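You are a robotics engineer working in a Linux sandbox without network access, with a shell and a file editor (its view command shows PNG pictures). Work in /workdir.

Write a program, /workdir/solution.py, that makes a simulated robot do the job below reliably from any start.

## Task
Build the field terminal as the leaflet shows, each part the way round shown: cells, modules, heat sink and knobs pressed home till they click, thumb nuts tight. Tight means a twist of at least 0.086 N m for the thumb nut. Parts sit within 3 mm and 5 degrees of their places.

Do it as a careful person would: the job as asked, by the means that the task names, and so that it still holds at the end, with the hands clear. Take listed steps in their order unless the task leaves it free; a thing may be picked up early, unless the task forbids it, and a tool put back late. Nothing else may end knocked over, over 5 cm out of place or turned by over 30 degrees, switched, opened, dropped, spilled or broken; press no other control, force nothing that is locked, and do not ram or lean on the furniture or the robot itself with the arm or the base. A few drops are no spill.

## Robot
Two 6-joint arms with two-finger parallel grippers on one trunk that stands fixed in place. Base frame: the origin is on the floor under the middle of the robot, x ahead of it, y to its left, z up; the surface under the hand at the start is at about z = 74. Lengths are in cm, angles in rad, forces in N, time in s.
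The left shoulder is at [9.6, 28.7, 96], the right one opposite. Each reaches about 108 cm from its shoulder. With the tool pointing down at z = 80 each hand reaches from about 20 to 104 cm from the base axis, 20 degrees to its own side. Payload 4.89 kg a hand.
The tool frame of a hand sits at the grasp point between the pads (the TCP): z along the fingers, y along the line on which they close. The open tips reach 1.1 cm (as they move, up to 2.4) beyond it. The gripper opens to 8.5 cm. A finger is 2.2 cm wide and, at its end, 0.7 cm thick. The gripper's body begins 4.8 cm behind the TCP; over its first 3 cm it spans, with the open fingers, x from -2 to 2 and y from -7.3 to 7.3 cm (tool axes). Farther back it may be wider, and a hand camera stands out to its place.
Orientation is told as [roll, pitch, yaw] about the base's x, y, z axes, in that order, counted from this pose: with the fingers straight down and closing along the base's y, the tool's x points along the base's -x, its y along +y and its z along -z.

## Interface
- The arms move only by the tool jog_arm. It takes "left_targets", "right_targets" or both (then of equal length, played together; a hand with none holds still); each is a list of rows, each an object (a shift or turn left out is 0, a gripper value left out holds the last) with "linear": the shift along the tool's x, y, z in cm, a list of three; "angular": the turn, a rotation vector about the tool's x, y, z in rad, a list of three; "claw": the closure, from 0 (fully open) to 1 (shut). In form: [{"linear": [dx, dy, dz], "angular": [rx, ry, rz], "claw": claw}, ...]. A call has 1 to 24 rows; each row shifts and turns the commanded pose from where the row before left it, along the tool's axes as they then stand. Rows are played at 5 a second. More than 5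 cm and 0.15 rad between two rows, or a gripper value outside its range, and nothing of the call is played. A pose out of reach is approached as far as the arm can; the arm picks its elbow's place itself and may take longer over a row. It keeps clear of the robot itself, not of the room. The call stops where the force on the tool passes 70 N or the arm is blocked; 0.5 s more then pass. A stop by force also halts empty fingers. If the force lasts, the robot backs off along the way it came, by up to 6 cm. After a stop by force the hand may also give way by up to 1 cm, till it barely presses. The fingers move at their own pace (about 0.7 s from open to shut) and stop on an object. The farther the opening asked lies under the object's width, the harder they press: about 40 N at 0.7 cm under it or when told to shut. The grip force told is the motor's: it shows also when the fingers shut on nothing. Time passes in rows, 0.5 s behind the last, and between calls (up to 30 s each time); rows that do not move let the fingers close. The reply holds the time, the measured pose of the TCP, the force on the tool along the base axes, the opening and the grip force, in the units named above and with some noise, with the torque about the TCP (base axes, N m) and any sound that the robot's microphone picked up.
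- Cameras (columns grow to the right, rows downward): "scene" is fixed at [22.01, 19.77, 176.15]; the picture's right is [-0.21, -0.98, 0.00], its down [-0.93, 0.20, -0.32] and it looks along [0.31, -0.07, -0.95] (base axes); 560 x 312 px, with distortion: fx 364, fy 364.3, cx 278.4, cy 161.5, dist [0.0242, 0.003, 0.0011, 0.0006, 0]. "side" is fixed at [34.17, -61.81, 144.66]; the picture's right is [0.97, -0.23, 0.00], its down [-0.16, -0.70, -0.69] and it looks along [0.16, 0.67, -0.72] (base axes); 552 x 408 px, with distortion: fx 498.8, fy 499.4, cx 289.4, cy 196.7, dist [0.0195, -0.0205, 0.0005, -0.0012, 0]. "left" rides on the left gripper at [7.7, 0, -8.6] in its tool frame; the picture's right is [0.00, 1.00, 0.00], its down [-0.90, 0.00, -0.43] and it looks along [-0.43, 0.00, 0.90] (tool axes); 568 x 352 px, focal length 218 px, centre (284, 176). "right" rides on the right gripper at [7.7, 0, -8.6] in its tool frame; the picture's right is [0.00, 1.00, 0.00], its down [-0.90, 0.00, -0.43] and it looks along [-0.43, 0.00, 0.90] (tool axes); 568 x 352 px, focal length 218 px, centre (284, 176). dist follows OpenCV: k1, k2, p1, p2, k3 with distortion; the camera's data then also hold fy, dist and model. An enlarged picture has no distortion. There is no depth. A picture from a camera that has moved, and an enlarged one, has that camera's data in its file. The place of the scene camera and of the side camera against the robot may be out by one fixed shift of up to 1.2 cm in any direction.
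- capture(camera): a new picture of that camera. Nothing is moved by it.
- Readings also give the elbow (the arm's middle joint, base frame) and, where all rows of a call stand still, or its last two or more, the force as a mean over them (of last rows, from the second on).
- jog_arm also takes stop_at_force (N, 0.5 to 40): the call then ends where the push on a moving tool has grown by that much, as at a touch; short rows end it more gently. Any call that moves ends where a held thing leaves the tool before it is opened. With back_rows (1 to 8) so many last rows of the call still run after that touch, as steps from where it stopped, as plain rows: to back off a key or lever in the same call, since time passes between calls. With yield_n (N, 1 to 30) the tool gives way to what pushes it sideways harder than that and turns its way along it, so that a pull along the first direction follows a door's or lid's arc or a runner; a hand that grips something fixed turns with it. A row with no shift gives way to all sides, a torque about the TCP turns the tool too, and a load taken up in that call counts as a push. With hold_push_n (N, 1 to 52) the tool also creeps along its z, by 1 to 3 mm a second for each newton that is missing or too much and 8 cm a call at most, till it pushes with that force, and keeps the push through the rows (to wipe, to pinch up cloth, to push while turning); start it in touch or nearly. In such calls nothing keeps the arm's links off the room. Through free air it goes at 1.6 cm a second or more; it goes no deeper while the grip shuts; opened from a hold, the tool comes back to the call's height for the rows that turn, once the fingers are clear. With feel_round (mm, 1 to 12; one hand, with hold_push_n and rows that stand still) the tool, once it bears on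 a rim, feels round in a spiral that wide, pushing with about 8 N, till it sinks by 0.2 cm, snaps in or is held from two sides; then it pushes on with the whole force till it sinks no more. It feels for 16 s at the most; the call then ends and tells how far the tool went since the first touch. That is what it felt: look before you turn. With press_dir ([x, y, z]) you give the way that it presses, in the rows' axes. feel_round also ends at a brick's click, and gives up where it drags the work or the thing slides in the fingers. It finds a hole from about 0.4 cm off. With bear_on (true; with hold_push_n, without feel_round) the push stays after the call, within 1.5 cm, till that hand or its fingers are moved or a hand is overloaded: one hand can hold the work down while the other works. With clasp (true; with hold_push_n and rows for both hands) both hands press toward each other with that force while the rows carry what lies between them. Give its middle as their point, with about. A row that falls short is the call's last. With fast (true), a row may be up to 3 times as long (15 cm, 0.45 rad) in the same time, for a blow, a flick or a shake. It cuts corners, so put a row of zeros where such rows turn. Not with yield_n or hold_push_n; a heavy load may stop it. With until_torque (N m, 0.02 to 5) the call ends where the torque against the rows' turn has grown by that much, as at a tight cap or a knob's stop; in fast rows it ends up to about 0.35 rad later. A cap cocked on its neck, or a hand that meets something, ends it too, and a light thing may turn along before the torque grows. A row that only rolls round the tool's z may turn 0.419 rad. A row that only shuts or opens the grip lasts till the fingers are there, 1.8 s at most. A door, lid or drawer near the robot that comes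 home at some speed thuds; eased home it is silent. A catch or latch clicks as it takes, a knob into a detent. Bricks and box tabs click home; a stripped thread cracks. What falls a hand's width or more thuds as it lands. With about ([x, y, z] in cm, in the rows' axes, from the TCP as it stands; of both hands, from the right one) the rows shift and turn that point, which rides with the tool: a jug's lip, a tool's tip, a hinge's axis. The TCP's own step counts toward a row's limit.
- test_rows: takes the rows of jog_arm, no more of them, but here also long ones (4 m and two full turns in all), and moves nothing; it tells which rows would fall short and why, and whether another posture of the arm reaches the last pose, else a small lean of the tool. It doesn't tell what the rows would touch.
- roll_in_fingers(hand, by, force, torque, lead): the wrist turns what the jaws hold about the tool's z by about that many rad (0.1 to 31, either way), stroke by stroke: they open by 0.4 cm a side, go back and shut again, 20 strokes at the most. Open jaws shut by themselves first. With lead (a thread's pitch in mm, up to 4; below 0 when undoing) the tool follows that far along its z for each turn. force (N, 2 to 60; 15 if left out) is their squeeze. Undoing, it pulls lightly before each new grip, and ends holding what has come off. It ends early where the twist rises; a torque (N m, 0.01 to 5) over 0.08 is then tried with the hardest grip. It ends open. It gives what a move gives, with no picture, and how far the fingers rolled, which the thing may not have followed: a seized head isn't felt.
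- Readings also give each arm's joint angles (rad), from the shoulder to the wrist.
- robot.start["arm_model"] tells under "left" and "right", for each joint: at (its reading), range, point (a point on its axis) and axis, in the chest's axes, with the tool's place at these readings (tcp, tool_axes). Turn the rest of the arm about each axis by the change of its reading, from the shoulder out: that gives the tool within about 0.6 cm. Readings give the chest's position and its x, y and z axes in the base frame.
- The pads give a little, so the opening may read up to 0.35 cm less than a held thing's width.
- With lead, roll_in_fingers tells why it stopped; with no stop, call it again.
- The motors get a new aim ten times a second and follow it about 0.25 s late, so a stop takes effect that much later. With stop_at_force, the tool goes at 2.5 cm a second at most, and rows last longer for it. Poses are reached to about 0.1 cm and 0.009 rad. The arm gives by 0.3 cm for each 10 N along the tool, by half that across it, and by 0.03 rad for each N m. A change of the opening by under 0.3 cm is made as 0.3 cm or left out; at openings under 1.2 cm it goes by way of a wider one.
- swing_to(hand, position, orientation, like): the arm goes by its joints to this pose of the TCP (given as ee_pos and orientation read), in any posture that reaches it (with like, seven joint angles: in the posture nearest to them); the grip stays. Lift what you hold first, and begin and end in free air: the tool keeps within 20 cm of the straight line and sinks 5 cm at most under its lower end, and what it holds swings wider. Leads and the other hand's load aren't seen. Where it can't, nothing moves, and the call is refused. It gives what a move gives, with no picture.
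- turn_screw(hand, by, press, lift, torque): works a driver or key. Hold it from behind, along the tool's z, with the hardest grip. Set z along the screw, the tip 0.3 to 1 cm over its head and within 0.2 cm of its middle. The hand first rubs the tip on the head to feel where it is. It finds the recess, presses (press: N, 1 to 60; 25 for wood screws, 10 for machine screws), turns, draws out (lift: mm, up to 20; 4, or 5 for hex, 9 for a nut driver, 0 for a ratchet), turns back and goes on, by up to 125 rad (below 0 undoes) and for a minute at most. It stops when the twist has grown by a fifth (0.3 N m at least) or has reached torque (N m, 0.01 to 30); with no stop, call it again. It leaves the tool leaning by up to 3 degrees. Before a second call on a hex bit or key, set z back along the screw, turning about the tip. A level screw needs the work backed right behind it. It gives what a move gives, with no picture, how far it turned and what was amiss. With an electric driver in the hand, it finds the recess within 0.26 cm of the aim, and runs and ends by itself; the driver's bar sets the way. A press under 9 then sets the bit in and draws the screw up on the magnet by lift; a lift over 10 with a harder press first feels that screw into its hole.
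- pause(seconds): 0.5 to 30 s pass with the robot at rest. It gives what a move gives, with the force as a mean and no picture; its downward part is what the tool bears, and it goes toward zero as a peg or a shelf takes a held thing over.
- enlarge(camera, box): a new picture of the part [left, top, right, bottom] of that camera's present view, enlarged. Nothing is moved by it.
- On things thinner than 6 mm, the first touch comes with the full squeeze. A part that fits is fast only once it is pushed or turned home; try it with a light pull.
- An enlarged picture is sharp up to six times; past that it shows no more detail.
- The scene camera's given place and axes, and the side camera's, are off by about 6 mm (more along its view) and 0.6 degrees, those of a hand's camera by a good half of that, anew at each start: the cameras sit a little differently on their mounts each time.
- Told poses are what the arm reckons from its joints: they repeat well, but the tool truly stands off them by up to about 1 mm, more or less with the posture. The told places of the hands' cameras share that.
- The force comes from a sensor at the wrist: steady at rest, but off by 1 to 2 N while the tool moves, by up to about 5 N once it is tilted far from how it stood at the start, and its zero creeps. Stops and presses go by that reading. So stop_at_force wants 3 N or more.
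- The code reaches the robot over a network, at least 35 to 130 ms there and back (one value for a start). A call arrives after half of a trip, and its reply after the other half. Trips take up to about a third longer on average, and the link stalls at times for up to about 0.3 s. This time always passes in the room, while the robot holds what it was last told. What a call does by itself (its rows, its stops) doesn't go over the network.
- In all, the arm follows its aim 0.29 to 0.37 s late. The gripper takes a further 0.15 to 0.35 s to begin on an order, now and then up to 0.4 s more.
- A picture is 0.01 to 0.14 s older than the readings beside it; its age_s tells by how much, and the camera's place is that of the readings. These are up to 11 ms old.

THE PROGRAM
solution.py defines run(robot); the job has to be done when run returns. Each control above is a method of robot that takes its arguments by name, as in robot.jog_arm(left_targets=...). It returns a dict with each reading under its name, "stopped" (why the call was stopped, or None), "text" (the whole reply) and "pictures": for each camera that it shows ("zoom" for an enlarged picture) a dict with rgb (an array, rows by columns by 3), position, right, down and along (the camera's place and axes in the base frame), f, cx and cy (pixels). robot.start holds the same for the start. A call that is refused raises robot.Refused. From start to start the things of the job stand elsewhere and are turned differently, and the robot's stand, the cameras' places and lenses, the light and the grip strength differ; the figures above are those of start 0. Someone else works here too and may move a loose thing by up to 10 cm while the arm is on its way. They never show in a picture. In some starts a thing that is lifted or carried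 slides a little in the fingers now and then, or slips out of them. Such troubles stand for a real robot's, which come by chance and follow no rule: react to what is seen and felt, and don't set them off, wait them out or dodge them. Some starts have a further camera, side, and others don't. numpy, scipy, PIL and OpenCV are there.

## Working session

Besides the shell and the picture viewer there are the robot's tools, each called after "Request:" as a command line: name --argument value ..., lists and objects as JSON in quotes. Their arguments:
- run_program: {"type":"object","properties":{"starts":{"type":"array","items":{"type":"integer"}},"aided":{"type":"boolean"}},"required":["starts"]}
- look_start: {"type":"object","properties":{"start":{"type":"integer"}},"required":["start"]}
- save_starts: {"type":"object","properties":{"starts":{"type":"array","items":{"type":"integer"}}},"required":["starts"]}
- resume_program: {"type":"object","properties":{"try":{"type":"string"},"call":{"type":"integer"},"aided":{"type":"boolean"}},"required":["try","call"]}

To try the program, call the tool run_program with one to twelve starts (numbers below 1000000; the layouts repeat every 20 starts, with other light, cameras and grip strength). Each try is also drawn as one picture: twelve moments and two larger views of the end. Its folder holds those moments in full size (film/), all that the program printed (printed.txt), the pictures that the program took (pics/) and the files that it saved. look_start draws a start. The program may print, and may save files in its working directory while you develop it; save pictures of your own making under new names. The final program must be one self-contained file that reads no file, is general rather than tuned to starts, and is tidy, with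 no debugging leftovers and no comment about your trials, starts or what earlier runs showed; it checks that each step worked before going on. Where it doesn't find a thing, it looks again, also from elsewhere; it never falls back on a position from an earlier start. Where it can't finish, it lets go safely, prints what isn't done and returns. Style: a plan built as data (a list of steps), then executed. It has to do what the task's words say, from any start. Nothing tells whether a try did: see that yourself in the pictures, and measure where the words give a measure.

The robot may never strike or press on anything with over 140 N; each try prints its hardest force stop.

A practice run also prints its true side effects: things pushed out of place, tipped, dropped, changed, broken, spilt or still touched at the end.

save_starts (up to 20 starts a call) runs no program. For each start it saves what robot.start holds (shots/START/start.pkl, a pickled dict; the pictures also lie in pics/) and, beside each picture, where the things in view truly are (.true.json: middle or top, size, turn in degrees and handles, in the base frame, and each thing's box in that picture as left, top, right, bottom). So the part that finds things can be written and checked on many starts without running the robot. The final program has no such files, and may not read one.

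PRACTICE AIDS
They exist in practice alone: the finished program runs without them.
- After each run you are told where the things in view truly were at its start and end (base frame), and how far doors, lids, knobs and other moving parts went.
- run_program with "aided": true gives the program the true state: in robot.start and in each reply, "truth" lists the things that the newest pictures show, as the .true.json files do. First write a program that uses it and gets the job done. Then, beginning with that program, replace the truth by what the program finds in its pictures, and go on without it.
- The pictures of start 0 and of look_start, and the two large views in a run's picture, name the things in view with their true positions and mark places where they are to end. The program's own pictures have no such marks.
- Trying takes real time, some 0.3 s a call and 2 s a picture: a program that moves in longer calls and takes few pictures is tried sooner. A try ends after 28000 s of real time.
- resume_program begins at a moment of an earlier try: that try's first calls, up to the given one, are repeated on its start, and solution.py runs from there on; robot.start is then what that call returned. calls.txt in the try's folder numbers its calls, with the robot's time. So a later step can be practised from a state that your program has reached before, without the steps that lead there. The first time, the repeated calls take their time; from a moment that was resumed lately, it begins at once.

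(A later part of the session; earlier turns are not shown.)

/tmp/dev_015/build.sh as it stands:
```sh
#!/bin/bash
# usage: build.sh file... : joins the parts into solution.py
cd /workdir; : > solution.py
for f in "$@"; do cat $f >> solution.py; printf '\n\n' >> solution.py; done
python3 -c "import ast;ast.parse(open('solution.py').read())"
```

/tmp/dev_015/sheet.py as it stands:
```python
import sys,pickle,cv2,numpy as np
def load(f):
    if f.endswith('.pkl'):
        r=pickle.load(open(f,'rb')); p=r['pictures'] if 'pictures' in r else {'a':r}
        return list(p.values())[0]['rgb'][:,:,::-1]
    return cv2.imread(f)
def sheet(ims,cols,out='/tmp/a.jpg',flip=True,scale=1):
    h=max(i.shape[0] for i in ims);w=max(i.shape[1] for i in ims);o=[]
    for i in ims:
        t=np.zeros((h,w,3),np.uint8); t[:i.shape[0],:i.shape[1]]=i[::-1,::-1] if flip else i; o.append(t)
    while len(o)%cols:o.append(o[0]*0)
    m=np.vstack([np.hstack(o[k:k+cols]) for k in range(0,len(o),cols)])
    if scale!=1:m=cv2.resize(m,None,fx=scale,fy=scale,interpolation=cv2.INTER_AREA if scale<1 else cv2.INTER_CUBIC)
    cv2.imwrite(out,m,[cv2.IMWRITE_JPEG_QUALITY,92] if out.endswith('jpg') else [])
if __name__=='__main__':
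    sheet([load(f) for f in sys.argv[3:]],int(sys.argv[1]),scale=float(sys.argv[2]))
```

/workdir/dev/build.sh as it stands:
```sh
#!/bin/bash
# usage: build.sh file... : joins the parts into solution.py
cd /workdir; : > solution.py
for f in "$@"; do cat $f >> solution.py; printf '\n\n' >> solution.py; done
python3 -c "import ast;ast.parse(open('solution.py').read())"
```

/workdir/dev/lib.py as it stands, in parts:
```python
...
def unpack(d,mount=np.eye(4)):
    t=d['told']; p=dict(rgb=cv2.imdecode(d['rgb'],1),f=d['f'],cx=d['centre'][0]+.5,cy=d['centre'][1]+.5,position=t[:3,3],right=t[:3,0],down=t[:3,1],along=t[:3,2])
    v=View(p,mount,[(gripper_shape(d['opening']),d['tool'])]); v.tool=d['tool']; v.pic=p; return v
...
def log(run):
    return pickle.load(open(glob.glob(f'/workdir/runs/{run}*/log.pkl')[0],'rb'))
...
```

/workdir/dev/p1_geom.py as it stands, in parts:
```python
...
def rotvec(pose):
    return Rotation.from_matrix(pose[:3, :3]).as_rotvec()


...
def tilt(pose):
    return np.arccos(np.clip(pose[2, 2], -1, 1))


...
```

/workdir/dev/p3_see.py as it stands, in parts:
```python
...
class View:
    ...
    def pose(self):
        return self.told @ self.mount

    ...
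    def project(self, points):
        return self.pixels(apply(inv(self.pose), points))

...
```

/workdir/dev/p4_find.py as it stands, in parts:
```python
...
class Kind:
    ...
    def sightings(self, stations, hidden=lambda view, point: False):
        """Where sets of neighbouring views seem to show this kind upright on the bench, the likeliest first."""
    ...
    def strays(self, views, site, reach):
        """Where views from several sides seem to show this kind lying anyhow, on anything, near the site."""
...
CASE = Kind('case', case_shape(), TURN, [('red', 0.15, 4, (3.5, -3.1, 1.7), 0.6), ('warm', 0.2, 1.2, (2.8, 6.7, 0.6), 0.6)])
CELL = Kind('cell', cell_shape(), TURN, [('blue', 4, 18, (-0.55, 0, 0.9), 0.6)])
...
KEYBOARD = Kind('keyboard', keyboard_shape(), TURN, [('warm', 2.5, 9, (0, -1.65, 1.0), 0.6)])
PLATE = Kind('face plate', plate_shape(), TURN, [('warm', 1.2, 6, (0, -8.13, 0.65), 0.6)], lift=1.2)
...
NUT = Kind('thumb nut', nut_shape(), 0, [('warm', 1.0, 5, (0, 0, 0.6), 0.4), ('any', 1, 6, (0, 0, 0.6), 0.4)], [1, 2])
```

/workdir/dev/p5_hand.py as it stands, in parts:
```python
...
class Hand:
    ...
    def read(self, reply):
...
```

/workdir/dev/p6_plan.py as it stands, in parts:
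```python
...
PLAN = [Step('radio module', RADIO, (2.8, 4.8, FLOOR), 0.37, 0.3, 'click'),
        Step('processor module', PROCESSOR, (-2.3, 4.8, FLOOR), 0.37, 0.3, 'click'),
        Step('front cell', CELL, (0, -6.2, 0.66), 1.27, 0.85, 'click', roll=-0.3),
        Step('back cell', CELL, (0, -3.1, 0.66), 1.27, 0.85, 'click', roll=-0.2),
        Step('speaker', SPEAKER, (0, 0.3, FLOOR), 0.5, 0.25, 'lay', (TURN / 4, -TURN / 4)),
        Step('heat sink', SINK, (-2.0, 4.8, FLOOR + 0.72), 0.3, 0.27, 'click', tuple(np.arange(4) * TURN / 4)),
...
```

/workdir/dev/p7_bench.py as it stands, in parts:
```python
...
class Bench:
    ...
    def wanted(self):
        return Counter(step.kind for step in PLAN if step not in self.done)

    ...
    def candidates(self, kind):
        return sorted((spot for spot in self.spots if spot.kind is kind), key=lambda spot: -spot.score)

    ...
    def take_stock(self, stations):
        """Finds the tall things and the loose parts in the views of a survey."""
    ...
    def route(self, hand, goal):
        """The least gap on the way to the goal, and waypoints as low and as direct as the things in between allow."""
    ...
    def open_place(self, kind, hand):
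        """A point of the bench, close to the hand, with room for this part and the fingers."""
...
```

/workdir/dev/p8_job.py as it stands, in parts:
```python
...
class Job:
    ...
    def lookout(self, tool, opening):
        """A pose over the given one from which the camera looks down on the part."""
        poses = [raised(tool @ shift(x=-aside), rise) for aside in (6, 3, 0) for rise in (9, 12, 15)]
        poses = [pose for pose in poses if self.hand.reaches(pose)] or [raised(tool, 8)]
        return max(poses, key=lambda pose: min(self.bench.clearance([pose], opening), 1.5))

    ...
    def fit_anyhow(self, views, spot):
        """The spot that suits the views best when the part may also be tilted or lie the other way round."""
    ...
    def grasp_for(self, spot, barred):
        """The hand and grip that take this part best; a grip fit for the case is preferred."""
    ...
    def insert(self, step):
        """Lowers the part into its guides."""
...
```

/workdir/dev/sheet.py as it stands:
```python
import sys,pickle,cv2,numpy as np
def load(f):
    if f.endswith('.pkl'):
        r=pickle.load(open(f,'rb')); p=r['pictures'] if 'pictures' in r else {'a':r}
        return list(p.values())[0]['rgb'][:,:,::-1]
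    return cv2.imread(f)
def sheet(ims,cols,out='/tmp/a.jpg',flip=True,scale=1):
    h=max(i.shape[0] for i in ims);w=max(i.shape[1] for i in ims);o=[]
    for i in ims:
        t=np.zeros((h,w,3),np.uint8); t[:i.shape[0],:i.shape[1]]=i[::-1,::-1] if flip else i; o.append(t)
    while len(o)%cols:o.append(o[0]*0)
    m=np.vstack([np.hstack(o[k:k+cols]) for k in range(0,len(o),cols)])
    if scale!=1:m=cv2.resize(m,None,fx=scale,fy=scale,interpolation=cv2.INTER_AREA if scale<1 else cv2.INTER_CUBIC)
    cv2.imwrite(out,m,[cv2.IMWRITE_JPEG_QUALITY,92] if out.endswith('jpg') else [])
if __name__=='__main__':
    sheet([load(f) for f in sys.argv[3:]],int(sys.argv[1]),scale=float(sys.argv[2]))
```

```bash
cd /workdir; cat dev/lib.py; cat /tmp/t.py; cat /tmp/v.py
```

```text
import pickle,glob,os
_d=os.path.dirname(os.path.abspath(__file__))
for _f in sorted(glob.glob(_d+'/p[1-4]_*.py')): exec(compile(open(_f).read(),_f,'exec'))
np.set_printoptions(precision=3,suppress=True,linewidth=170)
from sheet import sheet
def pic(f): return list(pickle.load(open(f,'rb'))['pictures'].values())[0]
def draw(view,solids,pose,spacing=0.1,around=(),s=1):
    e=Edges(view,solids,pose,spacing,around); im=cv2.resize(view.rgb[:,:,::-1],None,fx=s,fy=s,interpolation=cv2.INTER_CUBIC)
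    for p in view.project(apply(pose,e.points)): cv2.circle(im,tuple(np.round(((p+.5)*s-.5)*16).astype(int)),10,(255,0,255),-1,cv2.LINE_AA,4)
    return im
def fit_shape(build,P,free,pics,pose,mount=None,reaches=(.25,.15,.1,.06,.04,.04),spacing=.12,pose_sp=(1,1,1e-4,1e-4,1e-4,.2),psp=.15,m0=np.zeros(6)):
    "refines shape parameters, the pose and (if not given) the camera mount"
    P=dict(P); m=m0 if mount is None else np.array(mount); P0=dict(P)
    for reach in reaches:
        S=build(P); V=np.vstack([s.corners for s in S]); dV=[]
        for k in free: dV.append((np.vstack([s.corners for s in build({**P,k:P[k]+1e-3})])-V)/1e-3)
        dV=np.array(dV).reshape(len(free),len(V),3); off=np.cumsum([0]+[len(s.corners) for s in S])
        E=np.vstack([s.edges[:,:2]+o for s,o in zip(S,off) if s.traced]); A,Bv=V[E[:,0]],V[E[:,1]]-V[E[:,0]]
        rows=[];rs=[];ws=[]
        for pc in pics:
            v=View(pc,twist(m)); g=Edges(v,S,pose,spacing)
            if not len(g.points): continue
            T=inv(v.pose)@pose; g.search(T,reach); r=g.misses(T); pts=g.points.copy()
            t=np.clip(((pts[:,None]-A)*Bv).sum(2)/(Bv*Bv).sum(1),0,1); d=np.linalg.norm(A+t[...,None]*Bv-pts[:,None],axis=2); e=d.argmin(1); t=t[np.arange(len(e)),e][:,None]
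            J=[]
            for i in range(6): J.append((g.misses(T@twist(1e-4*np.eye(6)[i]))-r)/1e-4)
            for i in range(6): J.append((g.misses(inv(v.told@twist(m+1e-4*np.eye(6)[i]))@pose)-r)/1e-4)
            for dv in dV:
                g.points=pts+1e-4*(dv[E[e,0]]*(1-t)+dv[E[e,1]]*t); J.append((g.misses(T)-r)/1e-4)
            rows.append(np.array(J).T);rs.append(r);ws.append(g.weight)
        J,r,w=np.vstack(rows),np.concatenate(rs),np.concatenate(ws)
        sp=np.r_[pose_sp,[.5,.5,.5,.01,.01,.01] if mount is None else [1e-5]*6,[psp]*len(free)]
        cur=np.r_[np.zeros(6),m if mount is None else np.zeros(6),[P[k]-P0[k] for k in free]]; st=np.zeros(len(sp))
        for width in np.linspace(.8,.25,8)*reach:
            mi=r+J@st; tr=w/(1+(mi/max(width,.015))**2)**2/.03**2
            N=J.T@(J*tr[:,None])+np.diag(sp**-2.); st-=np.linalg.solve(N,J.T@(tr*mi)+(cur+st)/sp**2)
        pose=pose@twist(st[:6]); m=m+st[6:12]
        for k,d in zip(free,st[12:]): P[k]+=d
    sd=np.sqrt(np.diag(np.linalg.inv(N)))
    print('inl',np.mean((np.abs(mi)<.025)&(w>.2)).round(2),'mad',np.median(np.abs(mi[w>.2])).round(4),'mount',m,'pose',pose[:3,3],np.degrees(heading(pose)).round(2))
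    print(', '.join(f'{k}={P[k]:.3f}'+('?' if s>.02 else '') for k,s in zip(free,sd[12:])))
    return P,pose,m
import json
def unpack(d,mount=np.eye(4)):
    t=d['told']; p=dict(rgb=cv2.imdecode(d['rgb'],1),f=d['f'],cx=d['centre'][0]+.5,cy=d['centre'][1]+.5,position=t[:3,3],right=t[:3,0],down=t[:3,1],along=t[:3,2])
    v=View(p,mount,[(gripper_shape(d['opening']),d['tool'])]); v.tool=d['tool']; v.pic=p; return v
def truth(i):
    seen={}
    for f in glob.glob(f'/workdir/shots/{i%20}/pics/*.true.json'):
        for t in json.load(open(f))['things']: seen[(t['name'],tuple(t['centre']))]=t
    return list(seen.values())
def log(run):
    return pickle.load(open(glob.glob(f'/workdir/runs/{run}*/log.pkl')[0],'rb'))
def rgb(L,n): return cv2.imdecode(list(L[n-1][2]['pictures'].values())[0]['rgb'],1)[:,:,::-1]
def mosaic(V,s=3,x0=20,x1=110,y0=-65,y1=70):
    X,Y=np.meshgrid(np.arange(x1,x0,-1/s),np.arange(y1,y0,-1/s),indexing='ij'); P=np.stack([X,Y,X*0+TABLE],-1)
    im=np.zeros(P.shape,np.uint8); best=np.full(X.shape,1e9)
    for v in V:
        px=v.project(P); d=np.where(v.shown(px),np.linalg.norm(P-v.pose[:3,3],axis=-1),1e9); m=d<best; best[m]=d[m]; im[m]=lookup(v.rgb,px)[m][:,::-1]
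    return im,lambda p:(int((y1-p[1])*s),int((x1-p[0])*s))
_L={}
def fits(run): return pickle.load(open(f'/workdir/runs/{run}/fits.pkl','rb'))
def view_of(run,d):
    if run not in _L: _L[run]=log(run)[1]
    p=dict(list(_L[run][d['n']-1][2]['pictures'].values())[0]); p['rgb']=cv2.imdecode(p['rgb'],1)
    v=View(p,np.eye(4),[(gripper_shape(d['opening']),d['tool'])]); v.mount=inv(v.told)@d['pose']; v.tool=d['tool']; v.n=d['n']; v.opening=d['opening']; return v
KINDS={k.name:k for k in (CELL,PROCESSOR,RADIO,SINK,SPEAKER,DISPLAY,KEYBOARD,PLATE,KNOB,NUT)}
def crop(v,im,pts,s,size=(568,352)):
    p=(v.project(pts)+.5)*s; lo,hi=p.min(0),p.max(0); c=(lo+hi)/2; w=max(hi[0]-lo[0],(hi[1]-lo[1])*size[0]/size[1]); k=size[0]/w
    return cv2.warpAffine(im,np.array([[k,0,size[0]/2-k*c[0]],[0,k,size[1]/2-k*c[1]]]),size,flags=cv2.INTER_CUBIC)
def refit(build,P,free,groups,reaches=(.2,.12,.08,.06,.04,.04),spacing=.1,psp=.1,dof=(0,1,5)):
    "shape parameters shared by groups of (views, pose); each pose may move in dof"
    P=dict(P); P0=dict(P); poses=[g[1] for g in groups]; nf=len(free); nd=len(dof)
    for reach in reaches:
        S=build(P); V=np.vstack([s.corners for s in S])
        dV=np.array([(np.vstack([s.corners for s in build({**P,k:P[k]+1e-3})])-V)/1e-3 for k in free]).reshape(nf,len(V),3); off=np.cumsum([0]+[len(s.corners) for s in S])
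        E=np.vstack([s.edges[:,:2]+o for s,o in zip(S,off) if s.traced]); A,Bv=V[E[:,0]],V[E[:,1]]-V[E[:,0]]
        rows=[];rs=[];ws=[];gi=[]
        for k,(views,_) in enumerate(groups):
          for v in views:
            g=Edges(v,S,poses[k],spacing)
            if not len(g.points): continue
            T=inv(v.pose)@poses[k]; g.search(T,reach); r=g.misses(T); pts=g.points.copy()
            t=np.clip(((pts[:,None]-A)*Bv).sum(2)/(Bv*Bv).sum(1),0,1); d=np.linalg.norm(A+t[...,None]*Bv-pts[:,None],axis=2); e=d.argmin(1); t=t[np.arange(len(e)),e][:,None]
            J=np.zeros((len(r),nf+nd*len(groups)))
            for j,i in enumerate(dof): J[:,nf+nd*k+j]=(g.misses(T@twist(1e-4*np.eye(6)[i]))-r)/1e-4
            for j,dv in enumerate(dV):
                g.points=pts+1e-4*(dv[E[e,0]]*(1-t)+dv[E[e,1]]*t); J[:,j]=(g.misses(T)-r)/1e-4
            rows.append(J);rs.append(r);ws.append(g.weight); v.blurs={}
        J,r,w=np.vstack(rows),np.concatenate(rs),np.concatenate(ws)
        sp=np.r_[[psp]*nf,[.3 if i<3 else .05 for i in dof]*len(groups)]; cur=np.r_[[P[k]-P0[k] for k in free],np.zeros(nd*len(groups))]; st=np.zeros(len(sp))
        for width in np.linspace(.8,.25,8)*reach:
            mi=r+J@st; tr=w/(1+(mi/max(width,.02))**2)**2/.05**2
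            N=J.T@(J*tr[:,None])+np.diag(sp**-2.); st-=np.linalg.solve(N,J.T@(tr*mi)+(cur+st)/sp**2)
        for k in range(len(groups)):
            x=np.zeros(6); x[list(dof)]=st[nf+nd*k:nf+nd*k+nd]; poses[k]=poses[k]@twist(x)
        for k,d in zip(free,st): P[k]+=d
    sd=np.sqrt(np.diag(np.linalg.inv(N)))
    print('groups',len(groups),'inl',np.mean((np.abs(mi)<.03)&(w>.2)).round(2),'mad',np.median(np.abs(mi[w>.2])).round(4))
    print(', '.join(f'{k}={P[k]:.3f}'+('?' if s>.015 else '') for k,s in zip(free,sd)))
    return P,poses
def grasps(kind,runs):
    return [([view_of(run,d) for d in f['views']],on_table(*f['pose'][:2,3],heading(f['pose']),kind.lift)) for run in runs for f in fits(run) if f['kind']==kind.name and f['where']=='grasp' and len(f['views'])==2 and f['share']>.7]
import sys,time; sys.path.insert(0,'/workdir/dev')
from lib import *
for f in sorted(glob.glob('/workdir/dev/p[5-8]_*.py')): exec(compile(open(f).read(),f,'exec'))
note=print
s,L=log('010_start6')
class R: start=s
for i in (8,15):
    D=pickle.load(open(f'/workdir/runs/014_start{i}/data.pkl','rb')); V=[unpack(d) for d in D.values()]; V=[V[k:k+3] for k in range(0,27,3)]
    j=Job(R); t=time.time(); j.bench.case=CASE.sightings(V)[0].pose; j.bench.take_stock(V); print(time.time()-t); j.note_stock()
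    for st in PLAN[:4]+PLAN[-1:]:
        t=time.time(); sp=j.bench.candidates(st.kind)[0]; h,g=j.grasp_for(sp,[]); j.hand=h; P=j.lookout(sp.pose@g.pose(),4); r=j.bench.route(h,P); print([p[:3,3].round().tolist() for p in r],j.bench.open_place(st.kind,P[:3,3]),round(time.time()-t,1))
import sys; sys.path.insert(0,'/workdir/dev')
from lib import *
run=sys.argv[1]; s,L=log(run); ims=[]
for n in map(int,sys.argv[2:]):
    if not L[n-1][2]['pictures']: print(n,'no pic',L[n-1][0]); continue
    im=rgb(L,n).copy(); cv2.putText(im,str(n),(5,20),0,.7,(0,0,255),2); ims.append(im)
sheet(ims,3 if len(ims)>4 else 2,flip=False)
```

```bash
cd /workdir; cat > /tmp/t.py <<'E'
import sys,time; sys.path.insert(0,'/workdir/dev')
from lib import *
for f in sorted(glob.glob('/workdir/dev/p[5-8]_*.py')): exec(compile(open(f).read(),f,'exec'))
note=print
def six(p): return np.r_[p[:3, 3], rotvec(p)]
s,L=log('010_start6')
class R: start=s
for i in (8,15):
    D=pickle.load(open(f'/workdir/runs/014_start{i}/data.pkl','rb')); V=[unpack(d) for d in D.values()]; V=[V[k:k+3] for k in range(0,27,3)]
    j=Job(R); t=time.time(); j.bench.case=CASE.sightings(V)[0].pose; j.bench.take_stock(V); print(time.time()-t)
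    for kind, n in j.bench.wanted().items(): print(kind.name, [(round(float(s.score), 2), *s.pose[:2, 3].round(1).tolist()) for s in j.bench.candidates(kind)[:n + 1]])
    for st in PLAN[:10]+PLAN[-1:]:
        t=time.time(); sp=j.bench.candidates(st.kind)[0]; h,g=j.grasp_for(sp,[]); t1=time.time()-t; j.hand=h; P=j.lookout(sp.pose@g.pose(),4); gap,r=j.bench.route(h,P); print(st.name,round(gap,1),[p[:3,3].round().tolist() for p in r],j.bench.open_place(st.kind,h),round(t1,1),round(time.time()-t,1))
    for k in (NUT,CELL,KEYBOARD,PLATE):
        sp=j.bench.candidates(k)[0]; st=min(V,key=lambda vs:np.linalg.norm(vs[0].project(sp.pose[:3,3])-vs[0].size/2)); t=time.time()
        S=k.strays(st,sp.pose[:3,3]+(2,2,2),9); print(k.name,time.time()-t,sp.pose[:3,3],[(round(float(s.score),2),s.pose[:3,3].round(1).tolist(),round(float(tilt(s.pose)),1)) for s in S[:4]]); t=time.time()
        f=j.fit_anyhow(st,S[0]); print('  ',f.score,f.pose[:3,3],tilt(f.pose),time.time()-t)
E
python3 /tmp/t.py
```

```text
12.8536696434021
radio module [(0.75, 86.0, -30.9), (0.68, 43.9, 7.2)]
processor module [(0.92, 63.5, -41.0), (0.66, 64.8, -52.3)]
cell [(0.95, 77.9, -31.4), (0.95, 42.8, -33.6)]
speaker [(0.9, 67.0, -33.3), (0.64, 56.8, -51.5)]
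heat sink [(0.97, 42.4, -21.5), (0.56, 54.0, -58.4)]
display [(0.85, 62.9, -21.9), (0.71, 52.5, 30.1)]
keyboard [(0.81, 44.0, -9.4), (0.55, 60.8, 30.8)]
face plate [(0.84, 71.0, 15.2), (0.48, 78.9, 9.1)]
knob [(0.84, 75.9, -13.3), (0.82, 72.5, -22.8), (0.56, 27.2, 30.4)]
thumb nut [(0.98, 60.3, 27.5), (0.98, 52.9, 18.3), (0.97, 79.0, 0.4), (0.93, 44.2, 9.6), (0.87, 59.5, 28.8)]
  grasp ('right', 0.0, 0, 0.5, 1.0)
radio module 2.0 [[86.0, -37.0, 86.0]] [ 52.5 -18.5  74. ] 0.0 0.0
  grasp ('right', 3.14, 0, 0, 3.2)
processor module 2.2 [[68.0, -37.0, 88.0]] [ 52.5 -18.5  74. ] 0.0 0.0
  grasp ('right', 3.14, 0, 0, 2.7)
front cell 4.9 [[83.0, -28.0, 86.0]] [ 52.5 -18.5  74. ] 0.0 0.0
  grasp ('right', 3.14, 0, 0, 2.7)
back cell 4.9 [[83.0, -28.0, 86.0]] [ 52.5 -18.5  74. ] 0.0 0.0
  grasp ('right', 0.0, 0, 0, 3.5)
speaker 1.3 [[73.0, -33.0, 86.0]] [ 52.5 -17.   74. ] 0.2 0.2
  grasp ('right', 0.0, 0, 0, 4.6)
heat sink 10.1 [[47.0, -18.0, 86.0]] [ 52.5 -17.   74. ] 0.0 0.0
  grasp ('right', 0.0, 0, 0, 4.2)
display 5.6 [[65.0, -16.0, 85.0]] [36.  1. 74.] 0.0 0.8
  grasp ('right', 3.14, 0, 0, 6.9)
keyboard 5.7 [[49.0, -7.0, 85.0]] [36.  1. 74.] 0.0 0.8
  grasp ('left', 3.14, 0, 0, 3.5)
face plate 2.8 [[71.0, 18.0, 87.0]] [46.5 35.  74. ] 0.0 1.3
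  grasp ('right', 6.02, 0, 0, 3.1)
knob 1 4.8 [[82.0, -15.0, 86.0]] [ 52.5 -17.   74. ] 0.2 0.2
  grasp ('left', 5.24, 0, 0, 5.3)
thumb nut 4 5.5 [[63.0, 22.0, 86.0]] [54.  24.5 74. ] 0.2 0.2
thumb nut 6.784013032913208 [60.284 27.469 74.   ] [(0.9, [60.2, 28.9, 74.3], 1.6), (0.9, [60.2, 29.0, 74.1], 1.6), (0.9, [60.1, 29.1, 74.0], 1.6), (0.89, [60.0, 29.2, 74.1], 1.6)]
   0.682035347340306 [59.346 28.821 74.099] 1.368254634224465 0.28575944900512695
cell 2.6264400482177734 [ 77.902 -31.438  74.   ] [(0.96, [78.0, -31.5, 73.6], 0.0), (0.96, [77.9, -31.4, 73.9], 0.0), (0.96, [78.0, -31.5, 73.4], 0.0), (0.95, [77.8, -31.4, 74.1], 0.0)]
   0.9489906543753613 [ 78.02  -31.477  73.663] 0.016542238094375168 0.22039413452148438
keyboard 0.9908318519592285 [44.01  -9.353 74.   ] [(0.81, [44.2, -9.1, 73.6], 0.0), (0.59, [45.8, -8.1, 74.0], 0.0), (0.57, [41.3, -10.0, 74.6], 0.0), (0.5, [40.2, -7.2, 74.9], 0.0)]
   0.9782650761403408 [44.138 -9.008 73.621] 0.011685571950186715 0.9555134773254395
face plate 1.7804584503173828 [70.952 15.187 75.2  ] [(0.88, [71.8, 14.1, 74.4], 0.0), (0.85, [72.2, 14.7, 72.9], 0.0), (0.6, [71.0, 12.3, 76.2], 0.0), (0.58, [80.2, 14.3, 74.0], 0.0)]
   0.7853529091002401 [71.796 14.053 74.696] 0.014491698142519473 0.7821338176727295
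14.46078896522522
radio module [(0.85, 73.1, -39.2), (0.67, 65.3, 29.7)]
processor module [(0.94, 79.1, -30.6), (0.66, 69.7, -51.1)]
cell [(0.96, 64.7, -19.6), (0.94, 82.6, 0.9)]
speaker [(0.91, 86.3, -29.5), (0.68, 62.7, -52.3)]
heat sink [(0.84, 88.9, -34.8), (0.64, 104.1, 5.9)]
display [(0.95, 78.5, -19.0), (0.49, 66.1, -8.7)]
keyboard [(0.89, 52.5, -2.1), (0.57, 67.6, 30.2)]
face plate [(0.89, 66.3, 15.3), (0.47, 73.0, 16.7)]
knob [(0.9, 75.9, 26.6), (0.87, 82.5, 26.8), (0.57, 29.6, -2.8)]
thumb nut [(0.98, 79.5, 11.4), (0.97, 53.7, 14.7), (0.96, 89.5, 19.4), (0.95, 66.2, 28.6)]
  grasp ('right', 3.14, 0, -0.25, 1.7)
radio module 4.0 [[78.0, -42.0, 90.0]] [ 52.5 -17.   74. ] 0.0 0.0
  grasp ('right', 3.14, 0, 0, 2.1)
processor module 1.5 [[85.0, -32.0, 85.0]] [ 52.5 -17.   74. ] 0.0 0.0
  grasp ('right', 0.0, 0, 0, 6.8)
front cell 10.6 [[69.0, -24.0, 86.0]] [ 52.5 -17.   74. ] 0.0 0.0
  grasp ('right', 0.0, 0, 0, 6.8)
back cell 10.6 [[69.0, -24.0, 86.0]] [ 52.5 -17.   74. ] 0.0 0.0
  grasp ('right', 6.02, 0, 0, 2.2)
speaker 1.1 [[92.0, -31.0, 86.0]] [ 52.5 -17.   74. ] 0.2 0.2
  grasp ('right', 3.14, 0, 0, 1.3)
heat sink 5.0 [[84.0, -38.0, 92.0]] [ 52.5 -17.   74. ] 0.0 0.0
  grasp ('right', 0.0, 0, 0, 4.7)
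display 5.7 [[78.0, -13.0, 85.0]] [ 51.  -18.5  74. ] 0.0 0.0
  grasp ('right', 3.14, 0, 0, 3.0)
keyboard 8.5 [[50.0, 3.0, 85.0]] [ 51.  -18.5  74. ] 0.0 0.0
  grasp ('left', 0.0, 0, 0, 8.3)
face plate 7.7 [[66.0, 9.0, 87.0]] [51. 35. 74.] 0.0 1.2
  grasp ('left', 0.79, 0, 0, 3.2)
knob 1 8.9 [[80.0, 31.0, 86.0]] [54. 26. 74.] 0.2 0.2
  grasp ('left', 0.0, 0, 0, 3.8)
thumb nut 4 6.4 [[86.0, 11.0, 86.0]] [54. 26. 74.] 0.2 0.2
thumb nut 6.693701982498169 [79.542 11.402 74.   ] [(0.98, [79.7, 11.7, 75.2], 3.1), (0.98, [79.6, 11.7, 75.3], 3.1), (0.98, [79.6, 11.7, 75.2], 3.1), (0.98, [79.6, 11.7, 74.1], 0.0)]
   0.7670589772211078 [79.601 11.568 75.455] 2.926437236149587 0.15961980819702148
cell 2.242046356201172 [ 64.702 -19.61   74.   ] [(0.97, [64.7, -19.6, 74.0], 0.0), (0.96, [64.7, -19.5, 73.9], 0.0), (0.96, [64.7, -19.5, 73.9], 0.0), (0.94, [64.5, -19.7, 74.9], 0.0)]
   0.9636987553660408 [ 64.785 -19.471  73.885] 0.022915331612811785 0.21042346954345703
keyboard 0.9168245792388916 [52.471 -2.102 74.   ] [(0.65, [52.0, -1.1, 74.1], 0.0), (0.58, [53.4, -4.8, 74.7], 0.0), (0.53, [51.1, 0.8, 74.6], 0.0), (0.51, [49.2, -3.2, 74.3], 0.0)]
   0.823121574534009 [52.218 -1.184 73.562] 0.0219130477594165 0.9526851177215576
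face plate 1.8432064056396484 [66.284 15.334 75.2  ] [(0.93, [66.3, 15.4, 75.2], 0.0), (0.77, [66.3, 14.6, 75.0], 0.0), (0.6, [73.9, 15.1, 76.5], 0.0), (0.6, [74.6, 15.1, 75.0], 0.0)]
   0.8107554642818927 [66.295 15.445 75.134] 0.005182894193669379 0.917125940322876
```

```bash
cd /workdir; bash dev/build.sh dev/p[1-8]_*.py dev/x_rec.py dev/x_drop.py; python3 - <<'E'
import ast,builtins,symtable
src=open('/workdir/solution.py').read()
t=symtable.symtable(src,'s','exec'); G={s.get_name() for s in t.get_symbols() if s.is_assigned() or s.is_imported() or s.is_namespace()}|set(dir(builtins))
def walk(t):
    for s in t.get_symbols():
        if s.is_global() and s.is_referenced() and s.get_name() not in G: print('undefined',s.get_name(),t.get_name())
    for c in t.get_children(): walk(c)
walk(t)
E
```

```text
(no output)
```

Request:
run_program --starts '[15,6,3,2]' --aided true

```text
start 15: the program ran to its end; ended at 1760 s after 911 calls; force stops 0; side effects: none; picture: runs/016_start15/film.png
truly, at the start (base frame, cm): terminal case middle [69.5, -3.1, 76.6], turned -97.0 degrees; round speaker middle [86.2, -29.7, 74.6], turned -39.0 degrees; keyboard unit middle [52.4, -2.4, 74.5], turned -67.0 degrees; display unit middle [78.4, -19.2, 74.4], turned 92.0 degrees; face plate middle [66.2, 15.2, 75.5], turned -91.0 degrees; battery cell middle [64.8, -19.7, 74.9], turned -48.0 degrees; battery cell middle [82.7, 0.6, 74.9], turned -104.0 degrees; processor module middle [79.0, -30.7, 74.5], turned 164.0 degrees; heat sink middle [88.9, -35.0, 74.6], turned 120.0 degrees; radio module middle [73.1, -39.5, 74.5], turned 146.0 degrees; thumb nut middle [53.6, 14.4, 74.5], turned -40.0 degrees; thumb nut middle [66.2, 28.4, 74.5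], turned -170.0 degrees; thumb nut middle [89.5, 19.2, 74.5], turned 127.0 degrees; thumb nut middle [79.6, 11.5, 74.5], turned 15.0 degrees; encoder knob middle [82.5, 26.7, 74.7], turned -34.0 degrees; encoder knob middle [76.1, 26.3, 74.7], turned 41.0 degrees
truly, at the end (base frame, cm): terminal case middle [69.4, -3.1, 76.6], turned -97.0 degrees; round speaker middle [69.8, -3.1, 75.2], turned -31.0 degrees; keyboard unit middle [65.4, -2.5, 77.2], turned -97.0 degrees; display unit middle [73.5, -3.6, 77.1], turned 83.0 degrees; face plate middle [69.5, -3.0, 77.9], turned -97.0 degrees; battery cell middle [63.3, -2.3, 75.6], turned -98.0 degrees; battery cell middle [66.4, -2.7, 75.6], turned -97.0 degrees; processor module middle [74.5, -1.4, 75.1], turned -97.0 degrees; heat sink middle [74.4, -1.7, 76.0], turned 173.0 degrees; radio module middle [73.8, -6.5, 75.1], turned -98.0 degrees; thumb nut middle [62.4, 3.3, 79.2], turned -57.0 degrees; thumb nut middle [61.0, -7.5, 79.2], turned -140.0 degrees; thumb nut middle [77.8, 1.4, 79.2], turned 180.0 degrees; thumb nut middle [76.4, -9.5, 79.2], turned 26.0 degrees; encoder knob middle [69.9, 1.0, 79.0], turned -68.0 degrees; encoder knob middle [68.9, -7.1, 79.0], turned 3.0 degrees
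The terminal is built.

start 6: the program ran to its end; ended at 2464 s after 1204 calls; force stops 0; side effects: none; picture: runs/016_start6/film.png
truly, at the start (base frame, cm): terminal case middle [56.5, 1.7, 76.6], turned -84.0 degrees; round speaker middle [47.0, -36.2, 74.6], turned -1.0 degrees; keyboard unit middle [35.5, -14.0, 74.5], turned 81.0 degrees; display unit middle [58.3, -15.5, 74.4], turned 26.0 degrees; face plate middle [62.4, 18.7, 75.5], turned -100.0 degrees; battery cell middle [73.0, -5.5, 74.9], turned 179.0 degrees; battery cell middle [48.8, -17.0, 74.9], turned -100.0 degrees; processor module middle [65.8, -24.8, 74.5], turned 16.0 degrees; heat sink middle [70.7, -10.8, 74.6], turned -35.0 degrees; radio module middle [69.3, -19.2, 74.5], turned 102.0 degrees; thumb nut middle [78.0, 30.6, 74.5], turned 107.0 degrees; thumb nut middle [75.0, 6.9, 74.5], turned -170.0 degrees; thumb nut middle [55.6, 34.1, 74.5], turned -59.0 degrees; thumb nut middle [76.3, 0.5, 74.5], turned -171.0 degrees; encoder knob middle [49.0, 14.1, 74.7], turned 24.0 degrees; encoder knob middle [42.1, 26.9, 74.7], turned -127.0 degrees
truly, at the end (base frame, cm): terminal case middle [56.1, 1.7, 76.6], turned -83.0 degrees; round speaker middle [56.4, 1.7, 75.2], turned 1.0 degrees; keyboard unit middle [52.1, 1.1, 77.2], turned -83.0 degrees; display unit middle [60.2, 2.1, 77.1], turned 97.0 degrees; face plate middle [56.2, 1.6, 77.9], turned -83.0 degrees; battery cell middle [50.0, 0.9, 75.6], turned -83.0 degrees; battery cell middle [53.0, 1.3, 75.6], turned -83.0 degrees; processor module middle [60.6, 4.5, 75.1], turned -83.0 degrees; heat sink middle [60.6, 4.2, 76.0], turned -83.0 degrees; radio module middle [61.2, -0.5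, 75.1], turned -83.0 degrees; thumb nut middle [47.8, 6.1, 79.2], turned -90.0 degrees; thumb nut middle [64.5, -2.8, 79.2], turned -179.0 degrees; thumb nut middle [63.1, 8.0, 79.2], turned 180.0 degrees; thumb nut middle [49.1, -4.7, 79.2], turned -38.0 degrees; encoder knob middle [56.6, -2.4, 79.0], turned 76.0 degrees; encoder knob middle [55.6, 5.7, 79.0], turned -89.0 degrees
The terminal is built.

start 3: the program ran to its end; ended at 6167 s after 2779 calls; force stops 0; side effects: care leaflet was pushed out of place; picture: runs/016_start3/film.png
truly, at the start (base frame, cm): terminal case middle [59.1, 5.5, 76.6], turned -86.0 degrees; round speaker middle [87.2, -21.9, 74.6], turned -148.0 degrees; keyboard unit middle [57.3, -9.8, 74.5], turned -94.0 degrees; display unit middle [39.8, -8.3, 74.4], turned 67.0 degrees; face plate middle [61.2, 27.8, 75.5], turned -80.0 degrees; battery cell middle [69.1, -17.3, 74.9], turned 67.0 degrees; battery cell middle [39.5, 14.2, 74.9], turned 56.0 degrees; processor module middle [30.9, -9.0, 74.5], turned 86.0 degrees; heat sink middle [62.7, -25.5, 74.6], turned 109.0 degrees; radio module middle [42.8, -23.2, 74.5], turned 165.0 degrees; thumb nut middle [62.1, 47.0, 74.5], turned -155.0 degrees; thumb nut middle [48.5, 37.8, 74.5], turned 44.0 degrees; thumb nut middle [39.6, 28.9, 74.5], turned -20.0 degrees; thumb nut middle [73.8, 28.3, 74.5], turned 133.0 degrees; encoder knob middle [44.0, 24.3, 74.7], turned -148.0 degrees; encoder knob middle [73.5, 4.2, 74.7], turned 109.0 degrees
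truly, at the end (base frame, cm): terminal case middle [58.7, 6.8, 76.6], turned -86.0 degrees; round speaker middle [67.4, -10.2, 74.6], turned -142.0 degrees; keyboard unit middle [43.4, -33.5, 75.3], turned -86.0 degrees; display unit middle [43.6, -33.5, 74.4], turned -86.0 degrees; face plate middle [61.2, 27.8, 75.5], turned -80.0 degrees; battery cell middle [55.6, 6.6, 75.6], turned -86.0 degrees; battery cell middle [52.6, 6.4, 75.6], turned -86.0 degrees; processor module middle [63.4, 9.4, 75.1], turned -86.0 degrees; heat sink middle [88.8, -15.3, 74.6], turned 54.0 degrees; radio module middle [63.7, 4.3, 75.1], turned -87.0 degrees; thumb nut middle [62.3, 47.7, 74.5], turned -161.0 degrees; thumb nut middle [50.6, 11.7, 79.2], turned -3.0 degrees; thumb nut middle [66.8, 1.9, 79.2], turned -47.0 degrees; thumb nut middle [73.8, 28.3, 74.5], turned 133.0 degrees; encoder knob middle [58.4, 10.9, 79.0], turned -86.0 degrees; encoder knob middle [69.0, 7.5, 74.7], turned -168.0 degrees
The terminal is built.

start 2: the program ran to its end; ended at 3263 s after 1493 calls; force stops 0; side effects: none; picture: runs/016_start2/film.png
truly, at the start (base frame, cm): terminal case middle [65.4, 7.7, 76.6], turned -91.0 degrees; round speaker middle [78.4, 1.3, 74.6], turned 39.0 degrees; keyboard unit middle [57.0, -6.9, 74.5], turned -89.0 degrees; display unit middle [66.8, -8.0, 74.4], turned -66.0 degrees; face plate middle [67.0, 23.9, 75.5], turned -83.0 degrees; battery cell middle [77.5, -15.2, 74.9], turned 87.0 degrees; battery cell middle [41.8, -23.2, 74.9], turned -4.0 degrees; processor module middle [44.3, -3.7, 74.5], turned -77.0 degrees; heat sink middle [78.2, -7.0, 74.6], turned 127.0 degrees; radio module middle [75.3,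 -22.3, 74.5], turned 4.0 degrees; thumb nut middle [51.9, 25.0, 74.5], turned -37.0 degrees; thumb nut middle [50.4, 20.0, 74.5], turned 53.0 degrees; thumb nut middle [73.6, 34.1, 74.5], turned 93.0 degrees; thumb nut middle [78.2, 34.1, 74.5], turned -123.0 degrees; encoder knob middle [77.8, 8.8, 74.7], turned -12.0 degrees; encoder knob middle [44.1, 10.8, 74.7], turned -141.0 degrees
truly, at the end (base frame, cm): terminal case middle [65.0, 7.5, 76.6], turned -89.0 degrees; round speaker middle [81.9, 0.2, 75.3], turned 92.0 degrees; keyboard unit middle [60.9, 7.4, 77.2], turned -89.0 degrees; display unit middle [69.1, 7.6, 77.1], turned 91.0 degrees; face plate middle [65.0, 7.5, 77.9], turned -89.0 degrees; battery cell middle [61.9, 7.4, 75.6], turned -89.0 degrees; battery cell middle [58.8, 7.4, 75.6], turned -89.0 degrees; processor module middle [69.8, 9.9, 75.1], turned -89.0 degrees; heat sink middle [69.8, 9.6, 76.0], turned 91.0 degrees; radio module middle [71.5, -17.0, 75.2], turned -110.0 degrees; thumb nut middle [72.8, 2.2, 79.2], turned 28.0 degrees; thumb nut middle [57.2, 12.8, 79.2], turned 38.0 degrees; thumb nut middle [72.6, 13.1, 79.2], turned 95.0 degrees; thumb nut middle [57.3, 1.9, 79.2], turned -140.0 degrees; encoder knob middle [64.9, 11.6, 79.0], turned 97.0 degrees; encoder knob middle [65.1, 3.4, 79.0], turned -141.0 degrees
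The terminal is built.
```

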